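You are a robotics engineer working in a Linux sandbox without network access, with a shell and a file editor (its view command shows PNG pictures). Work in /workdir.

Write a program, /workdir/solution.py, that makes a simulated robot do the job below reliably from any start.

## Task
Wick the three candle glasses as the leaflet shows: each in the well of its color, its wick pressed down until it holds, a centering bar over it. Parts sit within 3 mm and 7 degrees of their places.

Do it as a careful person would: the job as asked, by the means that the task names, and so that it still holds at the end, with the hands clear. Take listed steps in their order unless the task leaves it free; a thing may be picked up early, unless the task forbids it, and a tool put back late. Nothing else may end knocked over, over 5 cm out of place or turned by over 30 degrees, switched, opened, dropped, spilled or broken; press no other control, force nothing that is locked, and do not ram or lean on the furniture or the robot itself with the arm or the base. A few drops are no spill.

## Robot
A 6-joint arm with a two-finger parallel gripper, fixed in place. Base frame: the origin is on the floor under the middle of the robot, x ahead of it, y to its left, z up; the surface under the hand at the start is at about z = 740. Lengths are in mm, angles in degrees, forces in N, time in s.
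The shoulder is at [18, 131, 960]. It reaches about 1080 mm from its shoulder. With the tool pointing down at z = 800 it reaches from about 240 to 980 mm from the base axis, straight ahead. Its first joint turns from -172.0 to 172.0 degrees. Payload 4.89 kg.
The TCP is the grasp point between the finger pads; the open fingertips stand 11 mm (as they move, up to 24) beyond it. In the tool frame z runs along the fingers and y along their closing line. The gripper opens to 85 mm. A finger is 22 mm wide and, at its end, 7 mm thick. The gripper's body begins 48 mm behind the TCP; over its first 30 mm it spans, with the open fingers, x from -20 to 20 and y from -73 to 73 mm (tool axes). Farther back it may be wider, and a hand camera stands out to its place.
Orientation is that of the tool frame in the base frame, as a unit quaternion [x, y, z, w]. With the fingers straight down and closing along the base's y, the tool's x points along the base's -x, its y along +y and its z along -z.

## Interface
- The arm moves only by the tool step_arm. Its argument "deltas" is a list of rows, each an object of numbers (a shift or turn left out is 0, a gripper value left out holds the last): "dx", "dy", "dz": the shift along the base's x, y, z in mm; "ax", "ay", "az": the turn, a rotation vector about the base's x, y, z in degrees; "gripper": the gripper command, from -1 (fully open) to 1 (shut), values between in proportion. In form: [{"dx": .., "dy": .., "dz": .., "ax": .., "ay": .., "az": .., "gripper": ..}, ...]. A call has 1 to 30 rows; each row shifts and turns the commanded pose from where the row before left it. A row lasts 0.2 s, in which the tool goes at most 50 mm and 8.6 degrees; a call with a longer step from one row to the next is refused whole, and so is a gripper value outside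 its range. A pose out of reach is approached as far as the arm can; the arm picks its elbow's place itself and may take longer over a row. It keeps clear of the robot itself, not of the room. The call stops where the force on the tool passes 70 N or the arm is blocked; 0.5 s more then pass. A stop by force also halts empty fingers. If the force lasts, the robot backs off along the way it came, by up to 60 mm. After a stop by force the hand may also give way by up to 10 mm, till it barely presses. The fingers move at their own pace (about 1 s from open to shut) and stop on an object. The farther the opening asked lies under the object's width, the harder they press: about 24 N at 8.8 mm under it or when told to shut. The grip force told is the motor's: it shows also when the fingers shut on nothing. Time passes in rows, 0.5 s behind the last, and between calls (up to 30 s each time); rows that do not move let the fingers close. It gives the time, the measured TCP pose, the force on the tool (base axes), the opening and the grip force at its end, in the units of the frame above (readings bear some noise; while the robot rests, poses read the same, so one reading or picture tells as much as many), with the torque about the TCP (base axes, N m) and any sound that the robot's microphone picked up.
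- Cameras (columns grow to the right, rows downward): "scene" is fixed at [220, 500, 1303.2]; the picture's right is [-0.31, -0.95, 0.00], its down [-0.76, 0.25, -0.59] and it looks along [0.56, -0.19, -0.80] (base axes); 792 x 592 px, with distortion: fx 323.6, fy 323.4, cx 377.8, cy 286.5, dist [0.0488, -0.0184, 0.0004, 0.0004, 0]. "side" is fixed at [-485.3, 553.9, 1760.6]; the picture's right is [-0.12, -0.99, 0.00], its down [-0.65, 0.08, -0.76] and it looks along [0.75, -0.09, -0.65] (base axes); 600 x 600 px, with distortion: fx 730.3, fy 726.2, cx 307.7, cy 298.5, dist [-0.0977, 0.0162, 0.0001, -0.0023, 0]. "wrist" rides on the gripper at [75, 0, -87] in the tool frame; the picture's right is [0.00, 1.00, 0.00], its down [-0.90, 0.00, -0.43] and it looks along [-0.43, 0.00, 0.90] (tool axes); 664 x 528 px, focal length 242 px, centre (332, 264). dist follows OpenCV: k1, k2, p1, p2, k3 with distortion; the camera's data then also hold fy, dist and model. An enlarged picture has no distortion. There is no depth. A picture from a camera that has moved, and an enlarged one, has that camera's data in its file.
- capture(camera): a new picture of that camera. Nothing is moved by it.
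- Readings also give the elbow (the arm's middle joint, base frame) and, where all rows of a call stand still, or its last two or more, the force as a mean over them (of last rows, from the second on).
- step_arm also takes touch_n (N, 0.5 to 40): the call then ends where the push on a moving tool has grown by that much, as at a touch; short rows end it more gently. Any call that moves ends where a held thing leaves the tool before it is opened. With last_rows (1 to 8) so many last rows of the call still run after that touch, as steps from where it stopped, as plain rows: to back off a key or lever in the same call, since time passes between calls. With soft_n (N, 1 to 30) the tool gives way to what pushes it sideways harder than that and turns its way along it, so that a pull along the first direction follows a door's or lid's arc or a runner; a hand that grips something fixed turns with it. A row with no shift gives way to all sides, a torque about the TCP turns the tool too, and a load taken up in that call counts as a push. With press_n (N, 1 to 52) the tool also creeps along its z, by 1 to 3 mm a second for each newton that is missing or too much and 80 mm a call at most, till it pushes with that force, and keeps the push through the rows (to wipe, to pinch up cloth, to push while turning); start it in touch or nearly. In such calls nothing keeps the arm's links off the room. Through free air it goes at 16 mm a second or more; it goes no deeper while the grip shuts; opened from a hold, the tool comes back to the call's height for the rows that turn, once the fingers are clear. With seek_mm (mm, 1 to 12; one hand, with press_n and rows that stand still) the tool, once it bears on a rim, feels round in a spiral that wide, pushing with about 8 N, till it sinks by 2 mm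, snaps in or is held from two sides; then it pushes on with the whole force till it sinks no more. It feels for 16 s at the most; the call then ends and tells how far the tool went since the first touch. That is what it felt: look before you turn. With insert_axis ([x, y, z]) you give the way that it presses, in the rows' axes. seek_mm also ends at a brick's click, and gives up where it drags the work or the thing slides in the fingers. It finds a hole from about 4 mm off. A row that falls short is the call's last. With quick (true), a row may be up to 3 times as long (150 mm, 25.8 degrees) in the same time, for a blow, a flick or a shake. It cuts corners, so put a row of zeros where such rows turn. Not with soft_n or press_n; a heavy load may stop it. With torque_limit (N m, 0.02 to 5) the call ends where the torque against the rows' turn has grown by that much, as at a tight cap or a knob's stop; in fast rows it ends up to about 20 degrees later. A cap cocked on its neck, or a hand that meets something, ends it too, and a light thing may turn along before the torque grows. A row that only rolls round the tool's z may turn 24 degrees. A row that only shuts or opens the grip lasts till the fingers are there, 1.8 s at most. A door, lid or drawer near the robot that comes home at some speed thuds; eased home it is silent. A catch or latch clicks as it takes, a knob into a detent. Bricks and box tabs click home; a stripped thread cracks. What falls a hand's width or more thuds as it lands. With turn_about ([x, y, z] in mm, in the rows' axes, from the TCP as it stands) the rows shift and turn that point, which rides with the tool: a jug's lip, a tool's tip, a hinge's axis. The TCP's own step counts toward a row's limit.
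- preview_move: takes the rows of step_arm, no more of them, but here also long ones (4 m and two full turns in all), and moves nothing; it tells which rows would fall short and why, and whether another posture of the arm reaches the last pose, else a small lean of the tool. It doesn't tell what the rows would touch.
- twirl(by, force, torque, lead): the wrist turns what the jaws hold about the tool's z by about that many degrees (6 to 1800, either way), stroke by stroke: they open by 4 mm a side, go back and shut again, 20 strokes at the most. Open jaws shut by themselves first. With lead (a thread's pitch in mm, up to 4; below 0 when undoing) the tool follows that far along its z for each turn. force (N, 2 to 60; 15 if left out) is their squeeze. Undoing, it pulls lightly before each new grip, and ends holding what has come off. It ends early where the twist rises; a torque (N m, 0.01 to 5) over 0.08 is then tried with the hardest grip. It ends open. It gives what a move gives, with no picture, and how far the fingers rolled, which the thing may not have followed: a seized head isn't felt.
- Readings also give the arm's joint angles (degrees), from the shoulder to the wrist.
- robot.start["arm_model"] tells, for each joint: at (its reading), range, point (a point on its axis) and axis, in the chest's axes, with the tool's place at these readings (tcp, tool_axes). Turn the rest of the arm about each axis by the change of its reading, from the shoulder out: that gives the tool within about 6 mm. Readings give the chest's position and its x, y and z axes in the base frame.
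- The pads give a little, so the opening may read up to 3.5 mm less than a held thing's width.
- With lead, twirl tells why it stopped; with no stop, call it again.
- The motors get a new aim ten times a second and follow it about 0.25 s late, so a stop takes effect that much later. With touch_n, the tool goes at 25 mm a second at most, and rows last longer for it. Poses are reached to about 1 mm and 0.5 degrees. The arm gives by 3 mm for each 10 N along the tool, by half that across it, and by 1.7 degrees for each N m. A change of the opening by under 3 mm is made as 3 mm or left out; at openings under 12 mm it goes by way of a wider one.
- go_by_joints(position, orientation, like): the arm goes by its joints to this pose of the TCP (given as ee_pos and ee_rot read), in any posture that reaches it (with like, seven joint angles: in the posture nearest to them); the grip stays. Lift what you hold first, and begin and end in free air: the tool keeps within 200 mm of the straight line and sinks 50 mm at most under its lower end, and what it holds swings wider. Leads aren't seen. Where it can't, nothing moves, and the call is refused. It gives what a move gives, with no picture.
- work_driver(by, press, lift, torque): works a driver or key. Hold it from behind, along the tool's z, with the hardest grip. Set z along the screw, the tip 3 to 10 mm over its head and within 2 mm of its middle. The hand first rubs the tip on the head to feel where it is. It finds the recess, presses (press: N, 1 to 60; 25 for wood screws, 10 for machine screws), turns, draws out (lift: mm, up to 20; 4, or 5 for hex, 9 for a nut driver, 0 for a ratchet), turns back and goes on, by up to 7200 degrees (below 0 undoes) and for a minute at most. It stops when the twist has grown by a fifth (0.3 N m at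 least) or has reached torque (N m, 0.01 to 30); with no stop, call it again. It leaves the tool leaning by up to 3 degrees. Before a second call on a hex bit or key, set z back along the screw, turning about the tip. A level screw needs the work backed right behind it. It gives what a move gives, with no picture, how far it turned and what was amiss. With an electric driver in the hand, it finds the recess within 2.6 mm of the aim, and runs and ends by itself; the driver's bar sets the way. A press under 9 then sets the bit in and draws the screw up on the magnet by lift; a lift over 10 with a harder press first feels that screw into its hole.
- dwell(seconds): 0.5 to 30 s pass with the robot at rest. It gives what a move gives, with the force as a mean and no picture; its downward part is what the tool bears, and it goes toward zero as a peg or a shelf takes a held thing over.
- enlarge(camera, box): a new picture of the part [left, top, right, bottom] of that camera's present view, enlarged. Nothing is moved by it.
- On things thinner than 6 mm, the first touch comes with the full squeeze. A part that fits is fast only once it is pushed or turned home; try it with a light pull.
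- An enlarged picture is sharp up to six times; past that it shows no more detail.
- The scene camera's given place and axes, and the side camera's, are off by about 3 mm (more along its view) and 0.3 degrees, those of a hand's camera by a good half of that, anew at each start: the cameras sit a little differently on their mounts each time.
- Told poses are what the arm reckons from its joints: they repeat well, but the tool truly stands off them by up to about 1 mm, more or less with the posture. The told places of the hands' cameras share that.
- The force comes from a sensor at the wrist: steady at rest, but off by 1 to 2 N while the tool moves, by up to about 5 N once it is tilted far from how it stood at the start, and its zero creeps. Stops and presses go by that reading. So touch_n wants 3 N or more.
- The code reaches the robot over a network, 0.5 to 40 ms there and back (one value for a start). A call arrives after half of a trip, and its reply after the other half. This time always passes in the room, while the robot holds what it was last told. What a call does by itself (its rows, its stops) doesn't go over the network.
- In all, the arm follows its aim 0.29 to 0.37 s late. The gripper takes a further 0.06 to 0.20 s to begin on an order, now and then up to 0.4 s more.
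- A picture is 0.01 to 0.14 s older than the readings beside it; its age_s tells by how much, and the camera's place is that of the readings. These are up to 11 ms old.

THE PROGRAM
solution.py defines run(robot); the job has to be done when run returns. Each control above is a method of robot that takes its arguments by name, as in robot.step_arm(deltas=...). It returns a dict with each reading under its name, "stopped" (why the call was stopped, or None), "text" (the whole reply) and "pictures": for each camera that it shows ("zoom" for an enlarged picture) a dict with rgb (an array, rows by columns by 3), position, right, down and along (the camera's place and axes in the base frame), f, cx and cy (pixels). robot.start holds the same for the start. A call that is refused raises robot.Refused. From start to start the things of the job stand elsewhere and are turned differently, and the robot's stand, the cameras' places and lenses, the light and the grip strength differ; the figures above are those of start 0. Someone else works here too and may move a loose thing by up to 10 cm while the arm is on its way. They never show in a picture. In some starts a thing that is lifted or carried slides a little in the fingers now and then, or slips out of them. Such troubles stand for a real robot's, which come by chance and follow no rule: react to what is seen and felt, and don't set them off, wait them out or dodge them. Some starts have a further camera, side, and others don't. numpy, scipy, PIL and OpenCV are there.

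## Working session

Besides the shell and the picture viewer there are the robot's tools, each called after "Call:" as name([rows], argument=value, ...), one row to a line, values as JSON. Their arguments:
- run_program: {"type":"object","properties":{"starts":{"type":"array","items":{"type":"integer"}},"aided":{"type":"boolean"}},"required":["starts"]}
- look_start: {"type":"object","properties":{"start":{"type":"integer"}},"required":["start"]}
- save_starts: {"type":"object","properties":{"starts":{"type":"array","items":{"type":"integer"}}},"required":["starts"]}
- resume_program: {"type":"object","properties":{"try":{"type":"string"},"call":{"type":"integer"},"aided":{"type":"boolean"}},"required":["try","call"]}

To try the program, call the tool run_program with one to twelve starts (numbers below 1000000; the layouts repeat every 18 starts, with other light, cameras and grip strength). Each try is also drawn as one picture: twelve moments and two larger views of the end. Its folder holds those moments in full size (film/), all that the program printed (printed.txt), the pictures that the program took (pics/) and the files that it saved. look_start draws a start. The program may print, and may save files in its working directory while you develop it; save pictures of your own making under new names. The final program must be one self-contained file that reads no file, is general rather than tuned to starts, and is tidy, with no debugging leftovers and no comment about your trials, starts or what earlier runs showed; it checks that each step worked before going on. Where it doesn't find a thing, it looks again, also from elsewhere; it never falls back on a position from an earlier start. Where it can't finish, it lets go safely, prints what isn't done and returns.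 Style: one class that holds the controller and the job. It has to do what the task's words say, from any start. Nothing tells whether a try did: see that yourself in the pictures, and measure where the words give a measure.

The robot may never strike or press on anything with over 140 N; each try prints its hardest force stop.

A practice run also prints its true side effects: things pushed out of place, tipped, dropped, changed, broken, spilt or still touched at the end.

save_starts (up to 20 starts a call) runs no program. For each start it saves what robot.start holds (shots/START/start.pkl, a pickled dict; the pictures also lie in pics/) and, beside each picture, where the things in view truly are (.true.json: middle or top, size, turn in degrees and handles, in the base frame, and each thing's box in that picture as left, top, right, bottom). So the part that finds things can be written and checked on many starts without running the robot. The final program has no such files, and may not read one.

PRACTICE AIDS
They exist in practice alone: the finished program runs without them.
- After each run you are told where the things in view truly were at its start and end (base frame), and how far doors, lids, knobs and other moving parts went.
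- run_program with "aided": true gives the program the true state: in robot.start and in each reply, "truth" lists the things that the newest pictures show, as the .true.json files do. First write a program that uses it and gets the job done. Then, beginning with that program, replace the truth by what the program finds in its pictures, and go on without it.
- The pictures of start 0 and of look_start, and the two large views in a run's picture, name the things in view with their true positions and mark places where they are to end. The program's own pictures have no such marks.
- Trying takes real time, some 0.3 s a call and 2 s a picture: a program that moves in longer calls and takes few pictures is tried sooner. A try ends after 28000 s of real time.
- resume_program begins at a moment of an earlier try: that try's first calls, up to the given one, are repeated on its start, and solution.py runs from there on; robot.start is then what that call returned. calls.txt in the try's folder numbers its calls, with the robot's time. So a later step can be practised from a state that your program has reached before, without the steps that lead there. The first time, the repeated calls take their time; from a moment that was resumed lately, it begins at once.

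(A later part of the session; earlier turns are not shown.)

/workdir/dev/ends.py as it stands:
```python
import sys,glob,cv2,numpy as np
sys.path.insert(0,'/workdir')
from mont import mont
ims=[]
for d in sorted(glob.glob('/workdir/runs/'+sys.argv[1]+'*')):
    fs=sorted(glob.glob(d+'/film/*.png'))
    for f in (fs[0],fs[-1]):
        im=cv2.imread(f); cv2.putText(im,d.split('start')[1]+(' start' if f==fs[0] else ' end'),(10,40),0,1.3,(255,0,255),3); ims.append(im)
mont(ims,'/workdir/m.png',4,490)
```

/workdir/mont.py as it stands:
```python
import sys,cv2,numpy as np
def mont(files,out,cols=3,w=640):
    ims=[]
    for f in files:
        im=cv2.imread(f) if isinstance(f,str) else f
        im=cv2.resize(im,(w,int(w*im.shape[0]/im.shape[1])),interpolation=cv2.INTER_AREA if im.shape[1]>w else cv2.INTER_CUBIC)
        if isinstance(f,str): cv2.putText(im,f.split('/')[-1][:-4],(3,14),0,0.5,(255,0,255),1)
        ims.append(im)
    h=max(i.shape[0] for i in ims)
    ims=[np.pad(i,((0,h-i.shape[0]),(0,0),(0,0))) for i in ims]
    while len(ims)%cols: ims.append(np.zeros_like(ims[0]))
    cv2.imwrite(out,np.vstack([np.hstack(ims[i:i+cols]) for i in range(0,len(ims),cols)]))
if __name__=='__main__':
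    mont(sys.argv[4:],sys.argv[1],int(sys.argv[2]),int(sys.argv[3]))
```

Call:
run_program(starts=[2036,2054,2072,2090,2042,2060], aided=false)

```text
start 2036: the program ran to its end; ended at 807 s after 459 calls; force stops 0; side effects: none; picture: runs/041_start2036/film.png
truly, at the start (base frame, mm): yellow candle glass middle [666.0, 612.0, 773.0], turned 122.0 degrees; green candle glass middle [418.0, 626.0, 773.0], turned -93.0 degrees; blue candle glass middle [363.0, 726.0, 773.0], turned 92.0 degrees; centering bar middle [637.0, 389.0, 747.0], turned -33.0 degrees; centering bar middle [796.0, 151.0, 747.0], turned -119.0 degrees; centering bar middle [910.0, 526.0, 747.0], turned 35.0 degrees; candle wick middle [794.0, 394.0, 801.0], turned -42.0 degrees; candle wick middle [838.0, 354.0, 801.0], turned -42.0 degrees; candle wick middle [883.0, 314.0, 801.0], turned -42.0 degrees
truly, at the end (base frame, mm): yellow candle glass middle [551.0, 622.0, 781.0], turned 118.0 degrees; green candle glass middle [622.0, 552.0, 781.0], turned -138.0 degrees; blue candle glass middle [693.0, 481.0, 781.0], turned 51.0 degrees; centering bar middle [551.0, 623.0, 817.0], turned -45.0 degrees; centering bar middle [693.0, 481.0, 817.0], turned 135.0 degrees; centering bar middle [623.0, 552.0, 817.0], turned -45.0 degrees; candle wick middle [551.0, 622.0, 810.0], turned -27.0 degrees; candle wick middle [622.0, 552.0, 810.0], turned -32.0 degrees; candle wick middle [693.0, 481.0, 810.0], turned -32.0 degrees; wick stand middle [838.0, 354.0, 749.0], turned -42.0 degrees; wicking leaflet middle [776.0, 743.0, 873.0], turned -44.0 degrees
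All three glasses are wicked.

start 2054: the program ran to its end; ended at 785 s after 450 calls; force stops 0; side effects: none; picture: runs/041_start2054/film.png
truly, at the start (base frame, mm): yellow candle glass middle [666.0, 612.0, 773.0], turned 122.0 degrees; green candle glass middle [418.0, 626.0, 773.0], turned -93.0 degrees; blue candle glass middle [363.0, 726.0, 773.0], turned 92.0 degrees; centering bar middle [637.0, 389.0, 747.0], turned -33.0 degrees; centering bar middle [796.0, 150.0, 747.0], turned -119.0 degrees; centering bar middle [910.0, 525.0, 747.0], turned 35.0 degrees; candle wick middle [794.0, 394.0, 801.0], turned -42.0 degrees; candle wick middle [839.0, 354.0, 801.0], turned -42.0 degrees; candle wick middle [883.0, 314.0, 801.0], turned -42.0 degrees
truly, at the end (base frame, mm): yellow candle glass middle [551.0, 622.0, 781.0], turned 126.0 degrees; green candle glass middle [622.0, 551.0, 781.0], turned -127.0 degrees; blue candle glass middle [693.0, 481.0, 781.0], turned 41.0 degrees; centering bar middle [552.0, 623.0, 817.0], turned -45.0 degrees; centering bar middle [693.0, 482.0, 817.0], turned 135.0 degrees; centering bar middle [622.0, 551.0, 817.0], turned -45.0 degrees; candle wick middle [551.0, 622.0, 810.0], turned -25.0 degrees; candle wick middle [622.0, 551.0, 810.0], turned -31.0 degrees; candle wick middle [693.0, 481.0, 810.0], turned -28.0 degrees; wick stand middle [839.0, 354.0, 749.0], turned -42.0 degrees; wicking leaflet middle [777.0, 742.0, 873.0], turned -44.0 degrees
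All three glasses are wicked.

start 2072: the program ran to its end; ended at 786 s after 455 calls; force stops 0; side effects: none; picture: runs/041_start2072/film.png
truly, at the start (base frame, mm): yellow candle glass middle [666.0, 612.0, 773.0], turned 122.0 degrees; green candle glass middle [418.0, 626.0, 773.0], turned -93.0 degrees; blue candle glass middle [363.0, 726.0, 773.0], turned 92.0 degrees; centering bar middle [637.0, 389.0, 747.0], turned -33.0 degrees; centering bar middle [796.0, 150.0, 747.0], turned -119.0 degrees; centering bar middle [910.0, 525.0, 747.0], turned 35.0 degrees; candle wick middle [794.0, 394.0, 801.0], turned -42.0 degrees; candle wick middle [839.0, 354.0, 801.0], turned -42.0 degrees; candle wick middle [883.0, 314.0, 801.0], turned -42.0 degrees
truly, at the end (base frame, mm): yellow candle glass middle [551.0, 622.0, 781.0], turned 120.0 degrees; green candle glass middle [622.0, 551.0, 781.0], turned -133.0 degrees; blue candle glass middle [693.0, 481.0, 781.0], turned 42.0 degrees; centering bar middle [551.0, 623.0, 817.0], turned -45.0 degrees; centering bar middle [693.0, 482.0, 817.0], turned 135.0 degrees; centering bar middle [622.0, 552.0, 817.0], turned -45.0 degrees; candle wick middle [551.0, 622.0, 810.0], turned -29.0 degrees; candle wick middle [622.0, 551.0, 810.0], turned -30.0 degrees; candle wick middle [693.0, 481.0, 810.0], turned -31.0 degrees; wick stand middle [839.0, 354.0, 749.0], turned -42.0 degrees; wicking leaflet middle [777.0, 742.0, 873.0], turned -44.0 degrees
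All three glasses are wicked.

start 2090: the program ran to its end; ended at 827 s after 460 calls; force stops 0; side effects: none; picture: runs/041_start2090/film.png
truly, at the start (base frame, mm): yellow candle glass middle [666.0, 612.0, 773.0], turned 122.0 degrees; green candle glass middle [418.0, 626.0, 773.0], turned -93.0 degrees; blue candle glass middle [363.0, 726.0, 773.0], turned 92.0 degrees; centering bar middle [637.0, 389.0, 747.0], turned -33.0 degrees; centering bar middle [796.0, 151.0, 747.0], turned -119.0 degrees; centering bar middle [910.0, 526.0, 747.0], turned 35.0 degrees; candle wick middle [794.0, 394.0, 801.0], turned -42.0 degrees; candle wick middle [838.0, 354.0, 801.0], turned -42.0 degrees; candle wick middle [883.0, 314.0, 801.0], turned -42.0 degrees
truly, at the end (base frame, mm): yellow candle glass middle [551.0, 623.0, 781.0], turned 141.0 degrees; green candle glass middle [622.0, 552.0, 781.0], turned -132.0 degrees; blue candle glass middle [692.0, 481.0, 781.0], turned 44.0 degrees; centering bar middle [552.0, 623.0, 817.0], turned -45.0 degrees; centering bar middle [693.0, 482.0, 817.0], turned 135.0 degrees; centering bar middle [621.0, 553.0, 817.0], turned -46.0 degrees; candle wick middle [551.0, 623.0, 810.0], turned -28.0 degrees; candle wick middle [622.0, 552.0, 810.0], turned -33.0 degrees; candle wick middle [692.0, 481.0, 810.0], turned -32.0 degrees; wick stand middle [838.0, 354.0, 749.0], turned -42.0 degrees; wicking leaflet middle [776.0, 743.0, 873.0], turned -44.0 degrees
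All three glasses are wicked.

start 2042: the program ran to its end; ended at 815 s after 462 calls; force stops 0; side effects: none; picture: runs/041_start2042/film.png
truly, at the start (base frame, mm): yellow candle glass middle [405.0, 483.0, 773.0], turned -23.0 degrees; green candle glass middle [411.0, 658.0, 773.0], turned 51.0 degrees; blue candle glass middle [315.0, 339.0, 773.0], turned -84.0 degrees; centering bar middle [505.0, 381.0, 747.0], turned 18.0 degrees; centering bar middle [954.0, 351.0, 747.0], turned -157.0 degrees; centering bar middle [688.0, 345.0, 747.0], turned -167.0 degrees; candle wick middle [734.0, 278.0, 801.0], turned -31.0 degrees; candle wick middle [786.0, 247.0, 801.0], turned -31.0 degrees; candle wick middle [837.0, 216.0, 801.0], turned -31.0 degrees
truly, at the end (base frame, mm): yellow candle glass middle [481.0, 551.0, 781.0], turned -34.0 degrees; green candle glass middle [551.0, 481.0, 781.0], turned 22.0 degrees; blue candle glass middle [623.0, 410.0, 781.0], turned -121.0 degrees; centering bar middle [481.0, 551.0, 817.0], turned -45.0 degrees; centering bar middle [623.0, 409.0, 817.0], turned -45.0 degrees; centering bar middle [552.0, 480.0, 817.0], turned 135.0 degrees; candle wick middle [481.0, 551.0, 810.0], turned 17.0 degrees; candle wick middle [551.0, 481.0, 810.0], turned -3.0 degrees; candle wick middle [623.0, 410.0, 810.0], turned -1.0 degrees; wicking leaflet middle [780.0, 590.0, 873.0], turned -45.0 degrees; wick stand middle [786.0, 247.0, 749.0], turned -31.0 degrees
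All three glasses are wicked.

start 2060: the program ran to its end; ended at 827 s after 474 calls; force stops 0; side effects: none; picture: runs/041_start2060/film.png
truly, at the start (base frame, mm): yellow candle glass middle [405.0, 483.0, 773.0], turned -23.0 degrees; green candle glass middle [411.0, 658.0, 773.0], turned 51.0 degrees; blue candle glass middle [315.0, 339.0, 773.0], turned -84.0 degrees; centering bar middle [505.0, 381.0, 747.0], turned 18.0 degrees; centering bar middle [954.0, 351.0, 747.0], turned -157.0 degrees; centering bar middle [688.0, 345.0, 747.0], turned -167.0 degrees; candle wick middle [734.0, 278.0, 801.0], turned -31.0 degrees; candle wick middle [786.0, 247.0, 801.0], turned -31.0 degrees; candle wick middle [837.0, 216.0, 801.0], turned -31.0 degrees; wick stand middle [786.0, 247.0, 749.0], turned -31.0 degrees
truly, at the end (base frame, mm): yellow candle glass middle [481.0, 552.0, 781.0], turned 22.0 degrees; green candle glass middle [551.0, 481.0, 781.0], turned 19.0 degrees; blue candle glass middle [622.0, 410.0, 781.0], turned -101.0 degrees; centering bar middle [481.0, 552.0, 817.0], turned -45.0 degrees; centering bar middle [622.0, 411.0, 817.0], turned -45.0 degrees; centering bar middle [551.0, 481.0, 817.0], turned 135.0 degrees; candle wick middle [481.0, 552.0, 810.0], turned 7.0 degrees; candle wick middle [551.0, 481.0, 810.0], turned 1.0 degrees; candle wick middle [622.0, 410.0, 810.0], turned -1.0 degrees; wicking leaflet middle [780.0, 590.0, 873.0], turned -45.0 degrees; wick stand middle [786.0, 247.0, 749.0], turned -31.0 degrees
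All three glasses are wicked.
```

```bash
cd /workdir && cp solution.py final_v3.py && md5sum solution.py && python3 -c "print([(n,n%18) for n in range(3006,3024)])"; ls runs | grep -c 'start30[0-9][0-9]$'
```

```text
39a4dcbe05413896755abb1f3699d8cf  solution.py
[(3006, 0), (3007, 1), (3008, 2), (3009, 3), (3010, 4), (3011, 5), (3012, 6), (3013, 7), (3014, 8), (3015, 9), (3016, 10), (3017, 11), (3018, 12), (3019, 13), (3020, 14), (3021, 15), (3022, 16), (3023, 17)]
0
```

Call:
run_program(starts=[3006,3007,3009,3010,3011,3012,3013,3015], aided=false)

```text
start 3006: the program ran to its end; ended at 699 s after 415 calls; force stops 0; side effects: none; picture: runs/042_start3006/film.png
truly, at the start (base frame, mm): yellow candle glass middle [329.0, 716.0, 773.0], turned 140.0 degrees; green candle glass middle [611.0, 672.0, 773.0], turned -148.0 degrees; blue candle glass middle [546.0, 777.0, 773.0], turned -178.0 degrees; centering bar middle [421.0, 625.0, 747.0], turned -30.0 degrees; centering bar middle [531.0, 289.0, 747.0], turned -51.0 degrees; centering bar middle [927.0, 460.0, 747.0], turned -167.0 degrees; candle wick middle [777.0, 408.0, 801.0], turned -73.0 degrees; candle wick middle [795.0, 351.0, 801.0], turned -73.0 degrees; candle wick middle [813.0, 294.0, 801.0], turned -73.0 degrees
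truly, at the end (base frame, mm): yellow candle glass middle [516.0, 658.0, 781.0], turned 124.0 degrees; green candle glass middle [587.0, 588.0, 781.0], turned -162.0 degrees; blue candle glass middle [657.0, 517.0, 781.0], turned 178.0 degrees; centering bar middle [516.0, 657.0, 817.0], turned -44.0 degrees; centering bar middle [587.0, 587.0, 817.0], turned -45.0 degrees; centering bar middle [657.0, 517.0, 817.0], turned 135.0 degrees; candle wick middle [516.0, 658.0, 810.0], turned -45.0 degrees; candle wick middle [587.0, 588.0, 810.0], turned -54.0 degrees; candle wick middle [657.0, 517.0, 810.0], turned -35.0 degrees; wicking leaflet middle [793.0, 770.0, 873.0], turned -46.0 degrees; wick stand middle [795.0, 351.0, 749.0], turned -73.0 degrees
All three glasses are wicked.

start 3007: the program ran to its end; ended at 704 s after 425 calls; force stops 0; side effects: none; picture: runs/042_start3007/film.png
truly, at the start (base frame, mm): yellow candle glass middle [337.0, 737.0, 773.0], turned -48.0 degrees; green candle glass middle [401.0, 849.0, 773.0], turned -152.0 degrees; blue candle glass middle [581.0, 635.0, 773.0], turned 145.0 degrees; centering bar middle [604.0, 287.0, 747.0], turned 135.0 degrees; centering bar middle [453.0, 480.0, 747.0], turned 109.0 degrees; centering bar middle [725.0, 513.0, 747.0], turned 150.0 degrees; candle wick middle [775.0, 382.0, 801.0], turned -45.0 degrees; candle wick middle [817.0, 340.0, 801.0], turned -45.0 degrees; candle wick middle [860.0, 298.0, 801.0], turned -45.0 degrees
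truly, at the end (base frame, mm): yellow candle glass middle [481.0, 622.0, 781.0], turned -76.0 degrees; green candle glass middle [551.0, 551.0, 781.0], turned -133.0 degrees; blue candle glass middle [622.0, 481.0, 781.0], turned 119.0 degrees; centering bar middle [623.0, 481.0, 817.0], turned 135.0 degrees; centering bar middle [480.0, 623.0, 817.0], turned 135.0 degrees; centering bar middle [551.0, 552.0, 817.0], turned 135.0 degrees; candle wick middle [481.0, 622.0, 810.0], turned -22.0 degrees; candle wick middle [551.0, 551.0, 810.0], turned -30.0 degrees; candle wick middle [622.0, 481.0, 810.0], turned -36.0 degrees; wicking leaflet middle [771.0, 715.0, 873.0], turned -45.0 degrees; wick stand middle [817.0, 340.0, 749.0], turned -45.0 degrees
All three glasses are wicked.

start 3009: the program ran to its end; ended at 709 s after 436 calls; force stops 0; side effects: none; picture: runs/042_start3009/film.png
truly, at the start (base frame, mm): yellow candle glass middle [403.0, 639.0, 773.0], turned 138.0 degrees; green candle glass middle [372.0, 448.0, 773.0], turned 134.0 degrees; blue candle glass middle [262.0, 613.0, 773.0], turned -3.0 degrees; centering bar middle [475.0, 328.0, 747.0], turned 16.0 degrees; centering bar middle [404.0, 203.0, 747.0], turned 29.0 degrees; centering bar middle [633.0, 153.0, 747.0], turned 141.0 degrees; candle wick middle [639.0, 267.0, 801.0], turned -32.0 degrees; candle wick middle [691.0, 236.0, 801.0], turned -32.0 degrees; candle wick middle [742.0, 204.0, 801.0], turned -32.0 degrees; wick stand middle [691.0, 236.0, 749.0], turned -32.0 degrees; wicking leaflet middle [712.0, 526.0, 873.0], turned -49.0 degrees
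truly, at the end (base frame, mm): yellow candle glass middle [446.0, 516.0, 781.0], turned 125.0 degrees; green candle glass middle [516.0, 446.0, 781.0], turned 102.0 degrees; blue candle glass middle [587.0, 374.0, 781.0], turned -47.0 degrees; centering bar middle [446.0, 516.0, 817.0], turned -45.0 degrees; centering bar middle [517.0, 445.0, 817.0], turned -45.0 degrees; centering bar middle [587.0, 374.0, 817.0], turned 135.0 degrees; candle wick middle [446.0, 516.0, 810.0], turned 10.0 degrees; candle wick middle [516.0, 446.0, 810.0], turned 3.0 degrees; candle wick middle [587.0, 374.0, 810.0], turned -13.0 degrees; wicking leaflet middle [712.0, 526.0, 873.0], turned -49.0 degrees; wick stand middle [691.0, 236.0, 749.0], turned -32.0 degrees
green glass: it is not where it was
All three glasses are wicked.

start 3010: the program ran to its end; ended at 727 s after 429 calls; force stops 0; side effects: none; picture: runs/042_start3010/film.png
truly, at the start (base frame, mm): yellow candle glass middle [417.0, 653.0, 773.0], turned -169.0 degrees; green candle glass middle [342.0, 718.0, 773.0], turned 130.0 degrees; blue candle glass middle [169.0, 653.0, 773.0], turned 171.0 degrees; centering bar middle [320.0, 419.0, 747.0], turned -154.0 degrees; centering bar middle [242.0, 363.0, 747.0], turned 118.0 degrees; centering bar middle [737.0, 505.0, 747.0], turned 112.0 degrees; candle wick middle [527.0, 381.0, 801.0], turned -56.0 degrees; candle wick middle [561.0, 331.0, 801.0], turned -56.0 degrees; candle wick middle [595.0, 281.0, 801.0], turned -56.0 degrees; wick stand middle [561.0, 331.0, 749.0], turned -56.0 degrees
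truly, at the end (base frame, mm): yellow candle glass middle [340.0, 622.0, 781.0], turned -106.0 degrees; green candle glass middle [410.0, 551.0, 781.0], turned 135.0 degrees; blue candle glass middle [481.0, 480.0, 781.0], turned 175.0 degrees; centering bar middle [340.0, 622.0, 817.0], turned 135.0 degrees; centering bar middle [410.0, 551.0, 817.0], turned 135.0 degrees; centering bar middle [481.0, 481.0, 817.0], turned 136.0 degrees; candle wick middle [340.0, 622.0, 810.0], turned -11.0 degrees; candle wick middle [410.0, 551.0, 810.0], turned -20.0 degrees; candle wick middle [481.0, 480.0, 810.0], turned -33.0 degrees; wick stand middle [561.0, 331.0, 749.0], turned -56.0 degrees; wicking leaflet middle [573.0, 755.0, 873.0], turned -43.0 degrees
All three glasses are wicked.

start 3011: the program ran to its end; ended at 729 s after 432 calls; force stops 0; side effects: none; picture: runs/042_start3011/film.png
truly, at the start (base frame, mm): yellow candle glass middle [578.0, 656.0, 773.0], turned -130.0 degrees; green candle glass middle [394.0, 733.0, 773.0], turned -101.0 degrees; blue candle glass middle [349.0, 604.0, 773.0], turned 98.0 degrees; centering bar middle [423.0, 421.0, 747.0], turned 43.0 degrees; centering bar middle [545.0, 283.0, 747.0], turned -48.0 degrees; centering bar middle [701.0, 252.0, 747.0], turned 81.0 degrees; candle wick middle [765.0, 396.0, 801.0], turned -35.0 degrees; candle wick middle [814.0, 361.0, 801.0], turned -35.0 degrees; candle wick middle [863.0, 326.0, 801.0], turned -35.0 degrees
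truly, at the end (base frame, mm): yellow candle glass middle [480.0, 623.0, 781.0], turned -128.0 degrees; green candle glass middle [551.0, 552.0, 781.0], turned -140.0 degrees; blue candle glass middle [622.0, 482.0, 781.0], turned 54.0 degrees; centering bar middle [480.0, 622.0, 817.0], turned -45.0 degrees; centering bar middle [551.0, 552.0, 817.0], turned -46.0 degrees; centering bar middle [622.0, 482.0, 817.0], turned 135.0 degrees; candle wick middle [480.0, 623.0, 810.0], turned -21.0 degrees; candle wick middle [551.0, 552.0, 810.0], turned -27.0 degrees; candle wick middle [622.0, 482.0, 810.0], turned -27.0 degrees; wicking leaflet middle [730.0, 725.0, 873.0], turned -42.0 degrees; wick stand middle [814.0, 361.0, 749.0], turned -35.0 degrees
All three glasses are wicked.

start 3012: the program ran to its end; ended at 672 s after 414 calls; force stops 0; side effects: none; picture: runs/042_start3012/film.png
truly, at the start (base frame, mm): yellow candle glass middle [298.0, 900.0, 773.0], turned 18.0 degrees; green candle glass middle [521.0, 641.0, 773.0], turned -135.0 degrees; blue candle glass middle [383.0, 732.0, 773.0], turned -77.0 degrees; centering bar middle [358.0, 538.0, 747.0], turned 112.0 degrees; centering bar middle [786.0, 313.0, 747.0], turned -20.0 degrees; centering bar middle [384.0, 352.0, 747.0], turned -13.0 degrees; candle wick middle [672.0, 512.0, 801.0], turned -66.0 degrees; candle wick middle [697.0, 457.0, 801.0], turned -66.0 degrees; candle wick middle [721.0, 402.0, 801.0], turned -66.0 degrees
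truly, at the end (base frame, mm): yellow candle glass middle [445.0, 587.0, 781.0], turned -9.0 degrees; green candle glass middle [516.0, 516.0, 781.0], turned -169.0 degrees; blue candle glass middle [586.0, 445.0, 781.0], turned -118.0 degrees; centering bar middle [446.0, 587.0, 817.0], turned 135.0 degrees; centering bar middle [587.0, 446.0, 817.0], turned -46.0 degrees; centering bar middle [516.0, 517.0, 817.0], turned -45.0 degrees; candle wick middle [445.0, 587.0, 810.0], turned -69.0 degrees; candle wick middle [516.0, 516.0, 810.0], turned -55.0 degrees; candle wick middle [586.0, 445.0, 810.0], turned -60.0 degrees; wick stand middle [697.0, 457.0, 749.0], turned -66.0 degrees; wicking leaflet middle [699.0, 704.0, 873.0], turned -45.0 degrees
All three glasses are wicked.

start 3013: the program ran to its end; ended at 769 s after 461 calls; force stops 0; side effects: none; picture: runs/042_start3013/film.png
truly, at the start (base frame, mm): yellow candle glass middle [311.0, 892.0, 773.0], turned -140.0 degrees; green candle glass middle [364.0, 544.0, 773.0], turned -99.0 degrees; blue candle glass middle [321.0, 638.0, 773.0], turned 53.0 degrees; centering bar middle [401.0, 428.0, 747.0], turned 67.0 degrees; centering bar middle [804.0, 324.0, 747.0], turned 46.0 degrees; centering bar middle [531.0, 398.0, 747.0], turned 143.0 degrees; candle wick middle [788.0, 464.0, 801.0], turned -41.0 degrees; candle wick middle [833.0, 424.0, 801.0], turned -41.0 degrees; candle wick middle [878.0, 385.0, 801.0], turned -41.0 degrees
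truly, at the end (base frame, mm): yellow candle glass middle [481.0, 623.0, 781.0], turned -60.0 degrees; green candle glass middle [551.0, 552.0, 781.0], turned -94.0 degrees; blue candle glass middle [622.0, 481.0, 781.0], turned 15.0 degrees; centering bar middle [550.0, 551.0, 817.0], turned 135.0 degrees; centering bar middle [622.0, 481.0, 817.0], turned -46.0 degrees; centering bar middle [481.0, 623.0, 817.0], turned 135.0 degrees; candle wick middle [481.0, 623.0, 810.0], turned 21.0 degrees; candle wick middle [551.0, 552.0, 810.0], turned -30.0 degrees; candle wick middle [622.0, 481.0, 810.0], turned -34.0 degrees; wicking leaflet middle [593.0, 715.0, 873.0], turned -45.0 degrees; wick stand middle [833.0, 424.0, 749.0], turned -41.0 degrees
yellow glass: it is not where it was
All three glasses are wicked.

start 3015: the program ran to its end; ended at 774 s after 468 calls; force stops 0; side effects: none; picture: runs/042_start3015/film.png
truly, at the start (base frame, mm): yellow candle glass middle [258.0, 716.0, 773.0], turned -114.0 degrees; green candle glass middle [291.0, 632.0, 773.0], turned 41.0 degrees; blue candle glass middle [482.0, 419.0, 773.0], turned 13.0 degrees; centering bar middle [876.0, 142.0, 747.0], turned 138.0 degrees; centering bar middle [966.0, 158.0, 747.0], turned 58.0 degrees; centering bar middle [729.0, 432.0, 747.0], turned 118.0 degrees; candle wick middle [681.0, 273.0, 801.0], turned -52.0 degrees; candle wick middle [718.0, 226.0, 801.0], turned -52.0 degrees; candle wick middle [755.0, 179.0, 801.0], turned -52.0 degrees
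truly, at the end (base frame, mm): yellow candle glass middle [516.0, 516.0, 781.0], turned -127.0 degrees; green candle glass middle [587.0, 446.0, 781.0], turned -6.0 degrees; blue candle glass middle [658.0, 374.0, 781.0], turned 12.0 degrees; centering bar middle [588.0, 446.0, 817.0], turned 134.0 degrees; centering bar middle [658.0, 375.0, 817.0], turned -45.0 degrees; centering bar middle [517.0, 516.0, 817.0], turned 135.0 degrees; candle wick middle [516.0, 516.0, 810.0], turned -32.0 degrees; candle wick middle [587.0, 446.0, 810.0], turned -41.0 degrees; candle wick middle [658.0, 374.0, 810.0], turned -46.0 degrees; wick stand middle [718.0, 226.0, 749.0], turned -52.0 degrees; wicking leaflet middle [743.0, 650.0, 873.0], turned -45.0 degrees
All three glasses are wicked.
```

Call:
run_program(starts=[3016,3017,3018,3019,3020,3021,3022,3023], aided=false)

```text
start 3016: the program ran to its end; ended at 770 s after 459 calls; force stops 0; side effects: none; picture: runs/043_start3016/film.png
truly, at the start (base frame, mm): yellow candle glass middle [516.0, 832.0, 773.0], turned 137.0 degrees; green candle glass middle [372.0, 506.0, 773.0], turned -164.0 degrees; blue candle glass middle [321.0, 806.0, 773.0], turned -110.0 degrees; centering bar middle [489.0, 535.0, 747.0], turned 31.0 degrees; centering bar middle [566.0, 439.0, 747.0], turned -114.0 degrees; centering bar middle [652.0, 351.0, 747.0], turned -35.0 degrees; candle wick middle [714.0, 465.0, 801.0], turned -55.0 degrees; candle wick middle [748.0, 416.0, 801.0], turned -55.0 degrees; candle wick middle [783.0, 367.0, 801.0], turned -55.0 degrees
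truly, at the end (base frame, mm): yellow candle glass middle [481.0, 764.0, 781.0], turned 143.0 degrees; green candle glass middle [551.0, 693.0, 781.0], turned -131.0 degrees; blue candle glass middle [622.0, 623.0, 781.0], turned -147.0 degrees; centering bar middle [480.0, 764.0, 817.0], turned -45.0 degrees; centering bar middle [551.0, 694.0, 817.0], turned -45.0 degrees; centering bar middle [622.0, 623.0, 817.0], turned -45.0 degrees; candle wick middle [481.0, 764.0, 810.0], turned -21.0 degrees; candle wick middle [551.0, 693.0, 810.0], turned -20.0 degrees; candle wick middle [622.0, 623.0, 810.0], turned -34.0 degrees; wicking leaflet middle [713.0, 873.0, 873.0], turned -42.0 degrees; wick stand middle [748.0, 416.0, 749.0], turned -55.0 degrees
yellow glass: it was not found
All three glasses are wicked.

start 3017: the program ran to its end; ended at 762 s after 454 calls; force stops 0; side effects: none; picture: runs/043_start3017/film.png
truly, at the start (base frame, mm): yellow candle glass middle [503.0, 698.0, 773.0], turned -12.0 degrees; green candle glass middle [211.0, 918.0, 773.0], turned 88.0 degrees; blue candle glass middle [292.0, 786.0, 773.0], turned 119.0 degrees; centering bar middle [670.0, 382.0, 747.0], turned -125.0 degrees; centering bar middle [302.0, 510.0, 747.0], turned -151.0 degrees; centering bar middle [494.0, 454.0, 747.0], turned 48.0 degrees; candle wick middle [681.0, 550.0, 801.0], turned -45.0 degrees; candle wick middle [723.0, 507.0, 801.0], turned -45.0 degrees; candle wick middle [765.0, 465.0, 801.0], turned -45.0 degrees; wick stand middle [723.0, 507.0, 749.0], turned -45.0 degrees
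truly, at the end (base frame, mm): yellow candle glass middle [410.0, 693.0, 781.0], turned 11.0 degrees; green candle glass middle [481.0, 622.0, 781.0], turned 92.0 degrees; blue candle glass middle [551.0, 551.0, 781.0], turned 136.0 degrees; centering bar middle [551.0, 552.0, 817.0], turned 134.0 degrees; centering bar middle [481.0, 623.0, 817.0], turned 135.0 degrees; centering bar middle [411.0, 694.0, 817.0], turned 135.0 degrees; candle wick middle [410.0, 693.0, 810.0], turned -15.0 degrees; candle wick middle [481.0, 622.0, 810.0], turned -23.0 degrees; candle wick middle [551.0, 551.0, 810.0], turned -33.0 degrees; wicking leaflet middle [733.0, 726.0, 873.0], turned -40.0 degrees; wick stand middle [723.0, 507.0, 749.0], turned -45.0 degrees
All three glasses are wicked.

start 3018: the program ran to its end; ended at 716 s after 423 calls; force stops 0; side effects: none; picture: runs/043_start3018/film.png
truly, at the start (base frame, mm): yellow candle glass middle [419.0, 690.0, 773.0], turned -63.0 degrees; green candle glass middle [298.0, 458.0, 773.0], turned 157.0 degrees; blue candle glass middle [427.0, 322.0, 773.0], turned 78.0 degrees; centering bar middle [643.0, 441.0, 747.0], turned -130.0 degrees; centering bar middle [514.0, 201.0, 747.0], turned -127.0 degrees; centering bar middle [723.0, 364.0, 747.0], turned -150.0 degrees; candle wick middle [716.0, 226.0, 801.0], turned -65.0 degrees; candle wick middle [741.0, 171.0, 801.0], turned -65.0 degrees; candle wick middle [766.0, 117.0, 801.0], turned -65.0 degrees; wick stand middle [741.0, 171.0, 749.0], turned -65.0 degrees
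truly, at the end (base frame, mm): yellow candle glass middle [445.0, 517.0, 781.0], turned -75.0 degrees; green candle glass middle [516.0, 446.0, 781.0], turned 128.0 degrees; blue candle glass middle [587.0, 375.0, 781.0], turned 56.0 degrees; centering bar middle [445.0, 517.0, 817.0], turned -45.0 degrees; centering bar middle [586.0, 375.0, 817.0], turned 135.0 degrees; centering bar middle [515.0, 446.0, 817.0], turned 135.0 degrees; candle wick middle [445.0, 517.0, 810.0], turned -29.0 degrees; candle wick middle [516.0, 446.0, 810.0], turned -38.0 degrees; candle wick middle [587.0, 375.0, 810.0], turned -46.0 degrees; wicking leaflet middle [716.0, 620.0, 873.0], turned -48.0 degrees; wick stand middle [741.0, 171.0, 749.0], turned -65.0 degrees
yellow glass: it is not where it was
All three glasses are wicked.

start 3019: the program ran to its end; ended at 741 s after 440 calls; force stops 0; side effects: none; picture: runs/043_start3019/film.png
truly, at the start (base frame, mm): yellow candle glass middle [363.0, 363.0, 773.0], turned 145.0 degrees; green candle glass middle [224.0, 557.0, 773.0], turned -165.0 degrees; blue candle glass middle [406.0, 602.0, 773.0], turned 171.0 degrees; centering bar middle [474.0, 243.0, 747.0], turned -63.0 degrees; centering bar middle [718.0, 369.0, 747.0], turned -24.0 degrees; centering bar middle [622.0, 78.0, 747.0], turned 40.0 degrees; candle wick middle [748.0, 211.0, 801.0], turned -30.0 degrees; candle wick middle [799.0, 181.0, 801.0], turned -30.0 degrees; candle wick middle [851.0, 151.0, 801.0], turned -30.0 degrees; wick stand middle [799.0, 181.0, 749.0], turned -30.0 degrees
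truly, at the end (base frame, mm): yellow candle glass middle [481.0, 481.0, 781.0], turned 147.0 degrees; green candle glass middle [551.0, 411.0, 781.0], turned 137.0 degrees; blue candle glass middle [622.0, 340.0, 781.0], turned 139.0 degrees; centering bar middle [551.0, 411.0, 817.0], turned -45.0 degrees; centering bar middle [480.0, 481.0, 817.0], turned -46.0 degrees; centering bar middle [622.0, 339.0, 817.0], turned -46.0 degrees; candle wick middle [481.0, 481.0, 810.0], turned 14.0 degrees; candle wick middle [551.0, 411.0, 810.0], turned 1.0 degrees; candle wick middle [622.0, 340.0, 810.0], turned -3.0 degrees; wicking leaflet middle [738.0, 588.0, 873.0], turned -45.0 degrees; wick stand middle [799.0, 181.0, 749.0], turned -30.0 degrees
All three glasses are wicked.

start 3020: the program ran to its end; ended at 805 s after 476 calls; force stops 0; side effects: none; picture: runs/043_start3020/film.png
truly, at the start (base frame, mm): yellow candle glass middle [265.0, 511.0, 773.0], turned -169.0 degrees; green candle glass middle [515.0, 616.0, 773.0], turned 175.0 degrees; blue candle glass middle [425.0, 719.0, 773.0], turned -98.0 degrees; centering bar middle [597.0, 331.0, 747.0], turned 120.0 degrees; centering bar middle [613.0, 121.0, 747.0], turned -36.0 degrees; centering bar middle [524.0, 401.0, 747.0], turned 138.0 degrees; candle wick middle [735.0, 455.0, 801.0], turned -62.0 degrees; candle wick middle [763.0, 402.0, 801.0], turned -62.0 degrees; candle wick middle [790.0, 349.0, 801.0], turned -62.0 degrees; wick stand middle [763.0, 402.0, 749.0], turned -62.0 degrees
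truly, at the end (base frame, mm): yellow candle glass middle [410.0, 622.0, 781.0], turned -164.0 degrees; green candle glass middle [481.0, 551.0, 781.0], turned 137.0 degrees; blue candle glass middle [551.0, 480.0, 781.0], turned -136.0 degrees; centering bar middle [480.0, 552.0, 817.0], turned 135.0 degrees; centering bar middle [551.0, 480.0, 817.0], turned -44.0 degrees; centering bar middle [410.0, 622.0, 817.0], turned 135.0 degrees; candle wick middle [410.0, 622.0, 810.0], turned -59.0 degrees; candle wick middle [481.0, 551.0, 810.0], turned -31.0 degrees; candle wick middle [551.0, 480.0, 810.0], turned -40.0 degrees; wicking leaflet middle [668.0, 735.0, 873.0], turned -46.0 degrees; wick stand middle [763.0, 402.0, 749.0], turned -62.0 degrees
yellow bar: it slipped out of the fingers
All three glasses are wicked.

start 3021: the program ran to its end; ended at 753 s after 458 calls; force stops 0; side effects: none; picture: runs/043_start3021/film.png
truly, at the start (base frame, mm): yellow candle glass middle [384.0, 359.0, 773.0], turned -143.0 degrees; green candle glass middle [309.0, 580.0, 773.0], turned 26.0 degrees; blue candle glass middle [457.0, 610.0, 773.0], turned -81.0 degrees; centering bar middle [722.0, -7.0, 747.0], turned 47.0 degrees; centering bar middle [556.0, 184.0, 747.0], turned -144.0 degrees; centering bar middle [804.0, 159.0, 747.0], turned -122.0 degrees; candle wick middle [734.0, 389.0, 801.0], turned -54.0 degrees; candle wick middle [769.0, 340.0, 801.0], turned -54.0 degrees; candle wick middle [804.0, 292.0, 801.0], turned -54.0 degrees
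truly, at the end (base frame, mm): yellow candle glass middle [445.0, 516.0, 781.0], turned -133.0 degrees; green candle glass middle [516.0, 446.0, 781.0], turned -11.0 degrees; blue candle glass middle [587.0, 376.0, 781.0], turned -117.0 degrees; centering bar middle [587.0, 376.0, 817.0], turned -45.0 degrees; centering bar middle [445.0, 516.0, 817.0], turned 136.0 degrees; centering bar middle [516.0, 446.0, 817.0], turned 135.0 degrees; candle wick middle [445.0, 516.0, 810.0], turned -29.0 degrees; candle wick middle [516.0, 446.0, 810.0], turned -39.0 degrees; candle wick middle [587.0, 376.0, 810.0], turned -50.0 degrees; wick stand middle [769.0, 340.0, 749.0], turned -54.0 degrees; wicking leaflet middle [689.0, 637.0, 873.0], turned -45.0 degrees
All three glasses are wicked.

start 3022: the program ran to its end; ended at 725 s after 436 calls; force stops 0; side effects: none; picture: runs/043_start3022/film.png
truly, at the start (base frame, mm): yellow candle glass middle [474.0, 641.0, 773.0], turned 34.0 degrees; green candle glass middle [566.0, 800.0, 773.0], turned 105.0 degrees; blue candle glass middle [435.0, 730.0, 773.0], turned 69.0 degrees; centering bar middle [661.0, 450.0, 747.0], turned -20.0 degrees; centering bar middle [607.0, 347.0, 747.0], turned 69.0 degrees; centering bar middle [741.0, 262.0, 747.0], turned -147.0 degrees; candle wick middle [814.0, 434.0, 801.0], turned -54.0 degrees; candle wick middle [849.0, 385.0, 801.0], turned -54.0 degrees; candle wick middle [884.0, 337.0, 801.0], turned -54.0 degrees
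truly, at the end (base frame, mm): yellow candle glass middle [587.0, 658.0, 781.0], turned 51.0 degrees; green candle glass middle [658.0, 587.0, 781.0], turned 127.0 degrees; blue candle glass middle [729.0, 517.0, 781.0], turned 75.0 degrees; centering bar middle [586.0, 659.0, 817.0], turned -44.0 degrees; centering bar middle [659.0, 587.0, 817.0], turned 135.0 degrees; centering bar middle [728.0, 517.0, 817.0], turned 135.0 degrees; candle wick middle [587.0, 658.0, 810.0], turned -28.0 degrees; candle wick middle [658.0, 587.0, 810.0], turned -34.0 degrees; candle wick middle [729.0, 517.0, 810.0], turned -43.0 degrees; wicking leaflet middle [891.0, 668.0, 873.0], turned -33.0 degrees; wick stand middle [849.0, 385.0, 749.0], turned -54.0 degrees
All three glasses are wicked.

start 3023: the program ran to its end; ended at 745 s after 450 calls; force stops 0; side effects: none; picture: runs/043_start3023/film.png
truly, at the start (base frame, mm): yellow candle glass middle [472.0, 748.0, 773.0], turned 41.0 degrees; green candle glass middle [300.0, 745.0, 773.0], turned -149.0 degrees; blue candle glass middle [672.0, 500.0, 773.0], turned -103.0 degrees; centering bar middle [753.0, 399.0, 747.0], turned -42.0 degrees; centering bar middle [405.0, 383.0, 747.0], turned -126.0 degrees; centering bar middle [637.0, 262.0, 747.0], turned 7.0 degrees; candle wick middle [761.0, 274.0, 801.0], turned -29.0 degrees; candle wick middle [814.0, 245.0, 801.0], turned -29.0 degrees; candle wick middle [866.0, 216.0, 801.0], turned -29.0 degrees
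truly, at the end (base frame, mm): yellow candle glass middle [516.0, 516.0, 781.0], turned 25.0 degrees; green candle glass middle [586.0, 446.0, 781.0], turned 157.0 degrees; blue candle glass middle [657.0, 375.0, 781.0], turned -156.0 degrees; centering bar middle [517.0, 517.0, 817.0], turned -45.0 degrees; centering bar middle [657.0, 375.0, 817.0], turned 134.0 degrees; centering bar middle [587.0, 446.0, 817.0], turned -46.0 degrees; candle wick middle [516.0, 516.0, 810.0], turned 13.0 degrees; candle wick middle [586.0, 446.0, 810.0], turned 5.0 degrees; candle wick middle [657.0, 375.0, 810.0], turned -15.0 degrees; wicking leaflet middle [780.0, 623.0, 873.0], turned -44.0 degrees; wick stand middle [814.0, 245.0, 749.0], turned -29.0 degrees
blue glass: it is not where it was
All three glasses are wicked.
```

```bash
cd /workdir && md5sum solution.py final_v3.py runs/04[123]_*/solution.py | awk '{print $1}' | sort | uniq -c; for b in 041 042 043; do rm -f m.png; python3 dev/ends.py $b; cp m.png m_$b.png; done; ls -la m_04*.png; for d in runs/04[123]_*; do echo "$d: $(tr '\n' '|' < $d/printed.txt)"; done; grep -o 'wicking leaflet[^;]*' -r runs/038_start2032/*.txt | head -2
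```

```text
     24 39a4dcbe05413896755abb1f3699d8cf
-rw-r--r-- 1 agent agent 2177328 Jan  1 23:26 m_041.png
-rw-r--r-- 1 agent agent 2892403 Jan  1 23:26 m_042.png
-rw-r--r-- 1 agent agent 2882239 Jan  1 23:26 m_043.png
runs/041_start2036: All three glasses are wicked.|
runs/041_start2042: All three glasses are wicked.|
runs/041_start2054: All three glasses are wicked.|
runs/041_start2060: All three glasses are wicked.|
runs/041_start2072: All three glasses are wicked.|
runs/041_start2090: All three glasses are wicked.|
runs/042_start3006: All three glasses are wicked.|
runs/042_start3007: All three glasses are wicked.|
runs/042_start3009: green glass: it is not where it was|All three glasses are wicked.|
runs/042_start3010: All three glasses are wicked.|
runs/042_start3011: All three glasses are wicked.|
runs/042_start3012: All three glasses are wicked.|
runs/042_start3013: yellow glass: it is not where it was|All three glasses are wicked.|
runs/042_start3015: All three glasses are wicked.|
runs/043_start3016: yellow glass: it was not found|All three glasses are wicked.|
runs/043_start3017: All three glasses are wicked.|
runs/043_start3018: yellow glass: it is not where it was|All three glasses are wicked.|
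runs/043_start3019: All three glasses are wicked.|
runs/043_start3020: yellow bar: it slipped out of the fingers|All three glasses are wicked.|
runs/043_start3021: All three glasses are wicked.|
runs/043_start3022: All three glasses are wicked.|
runs/043_start3023: blue glass: it is not where it was|All three glasses are wicked.|
```

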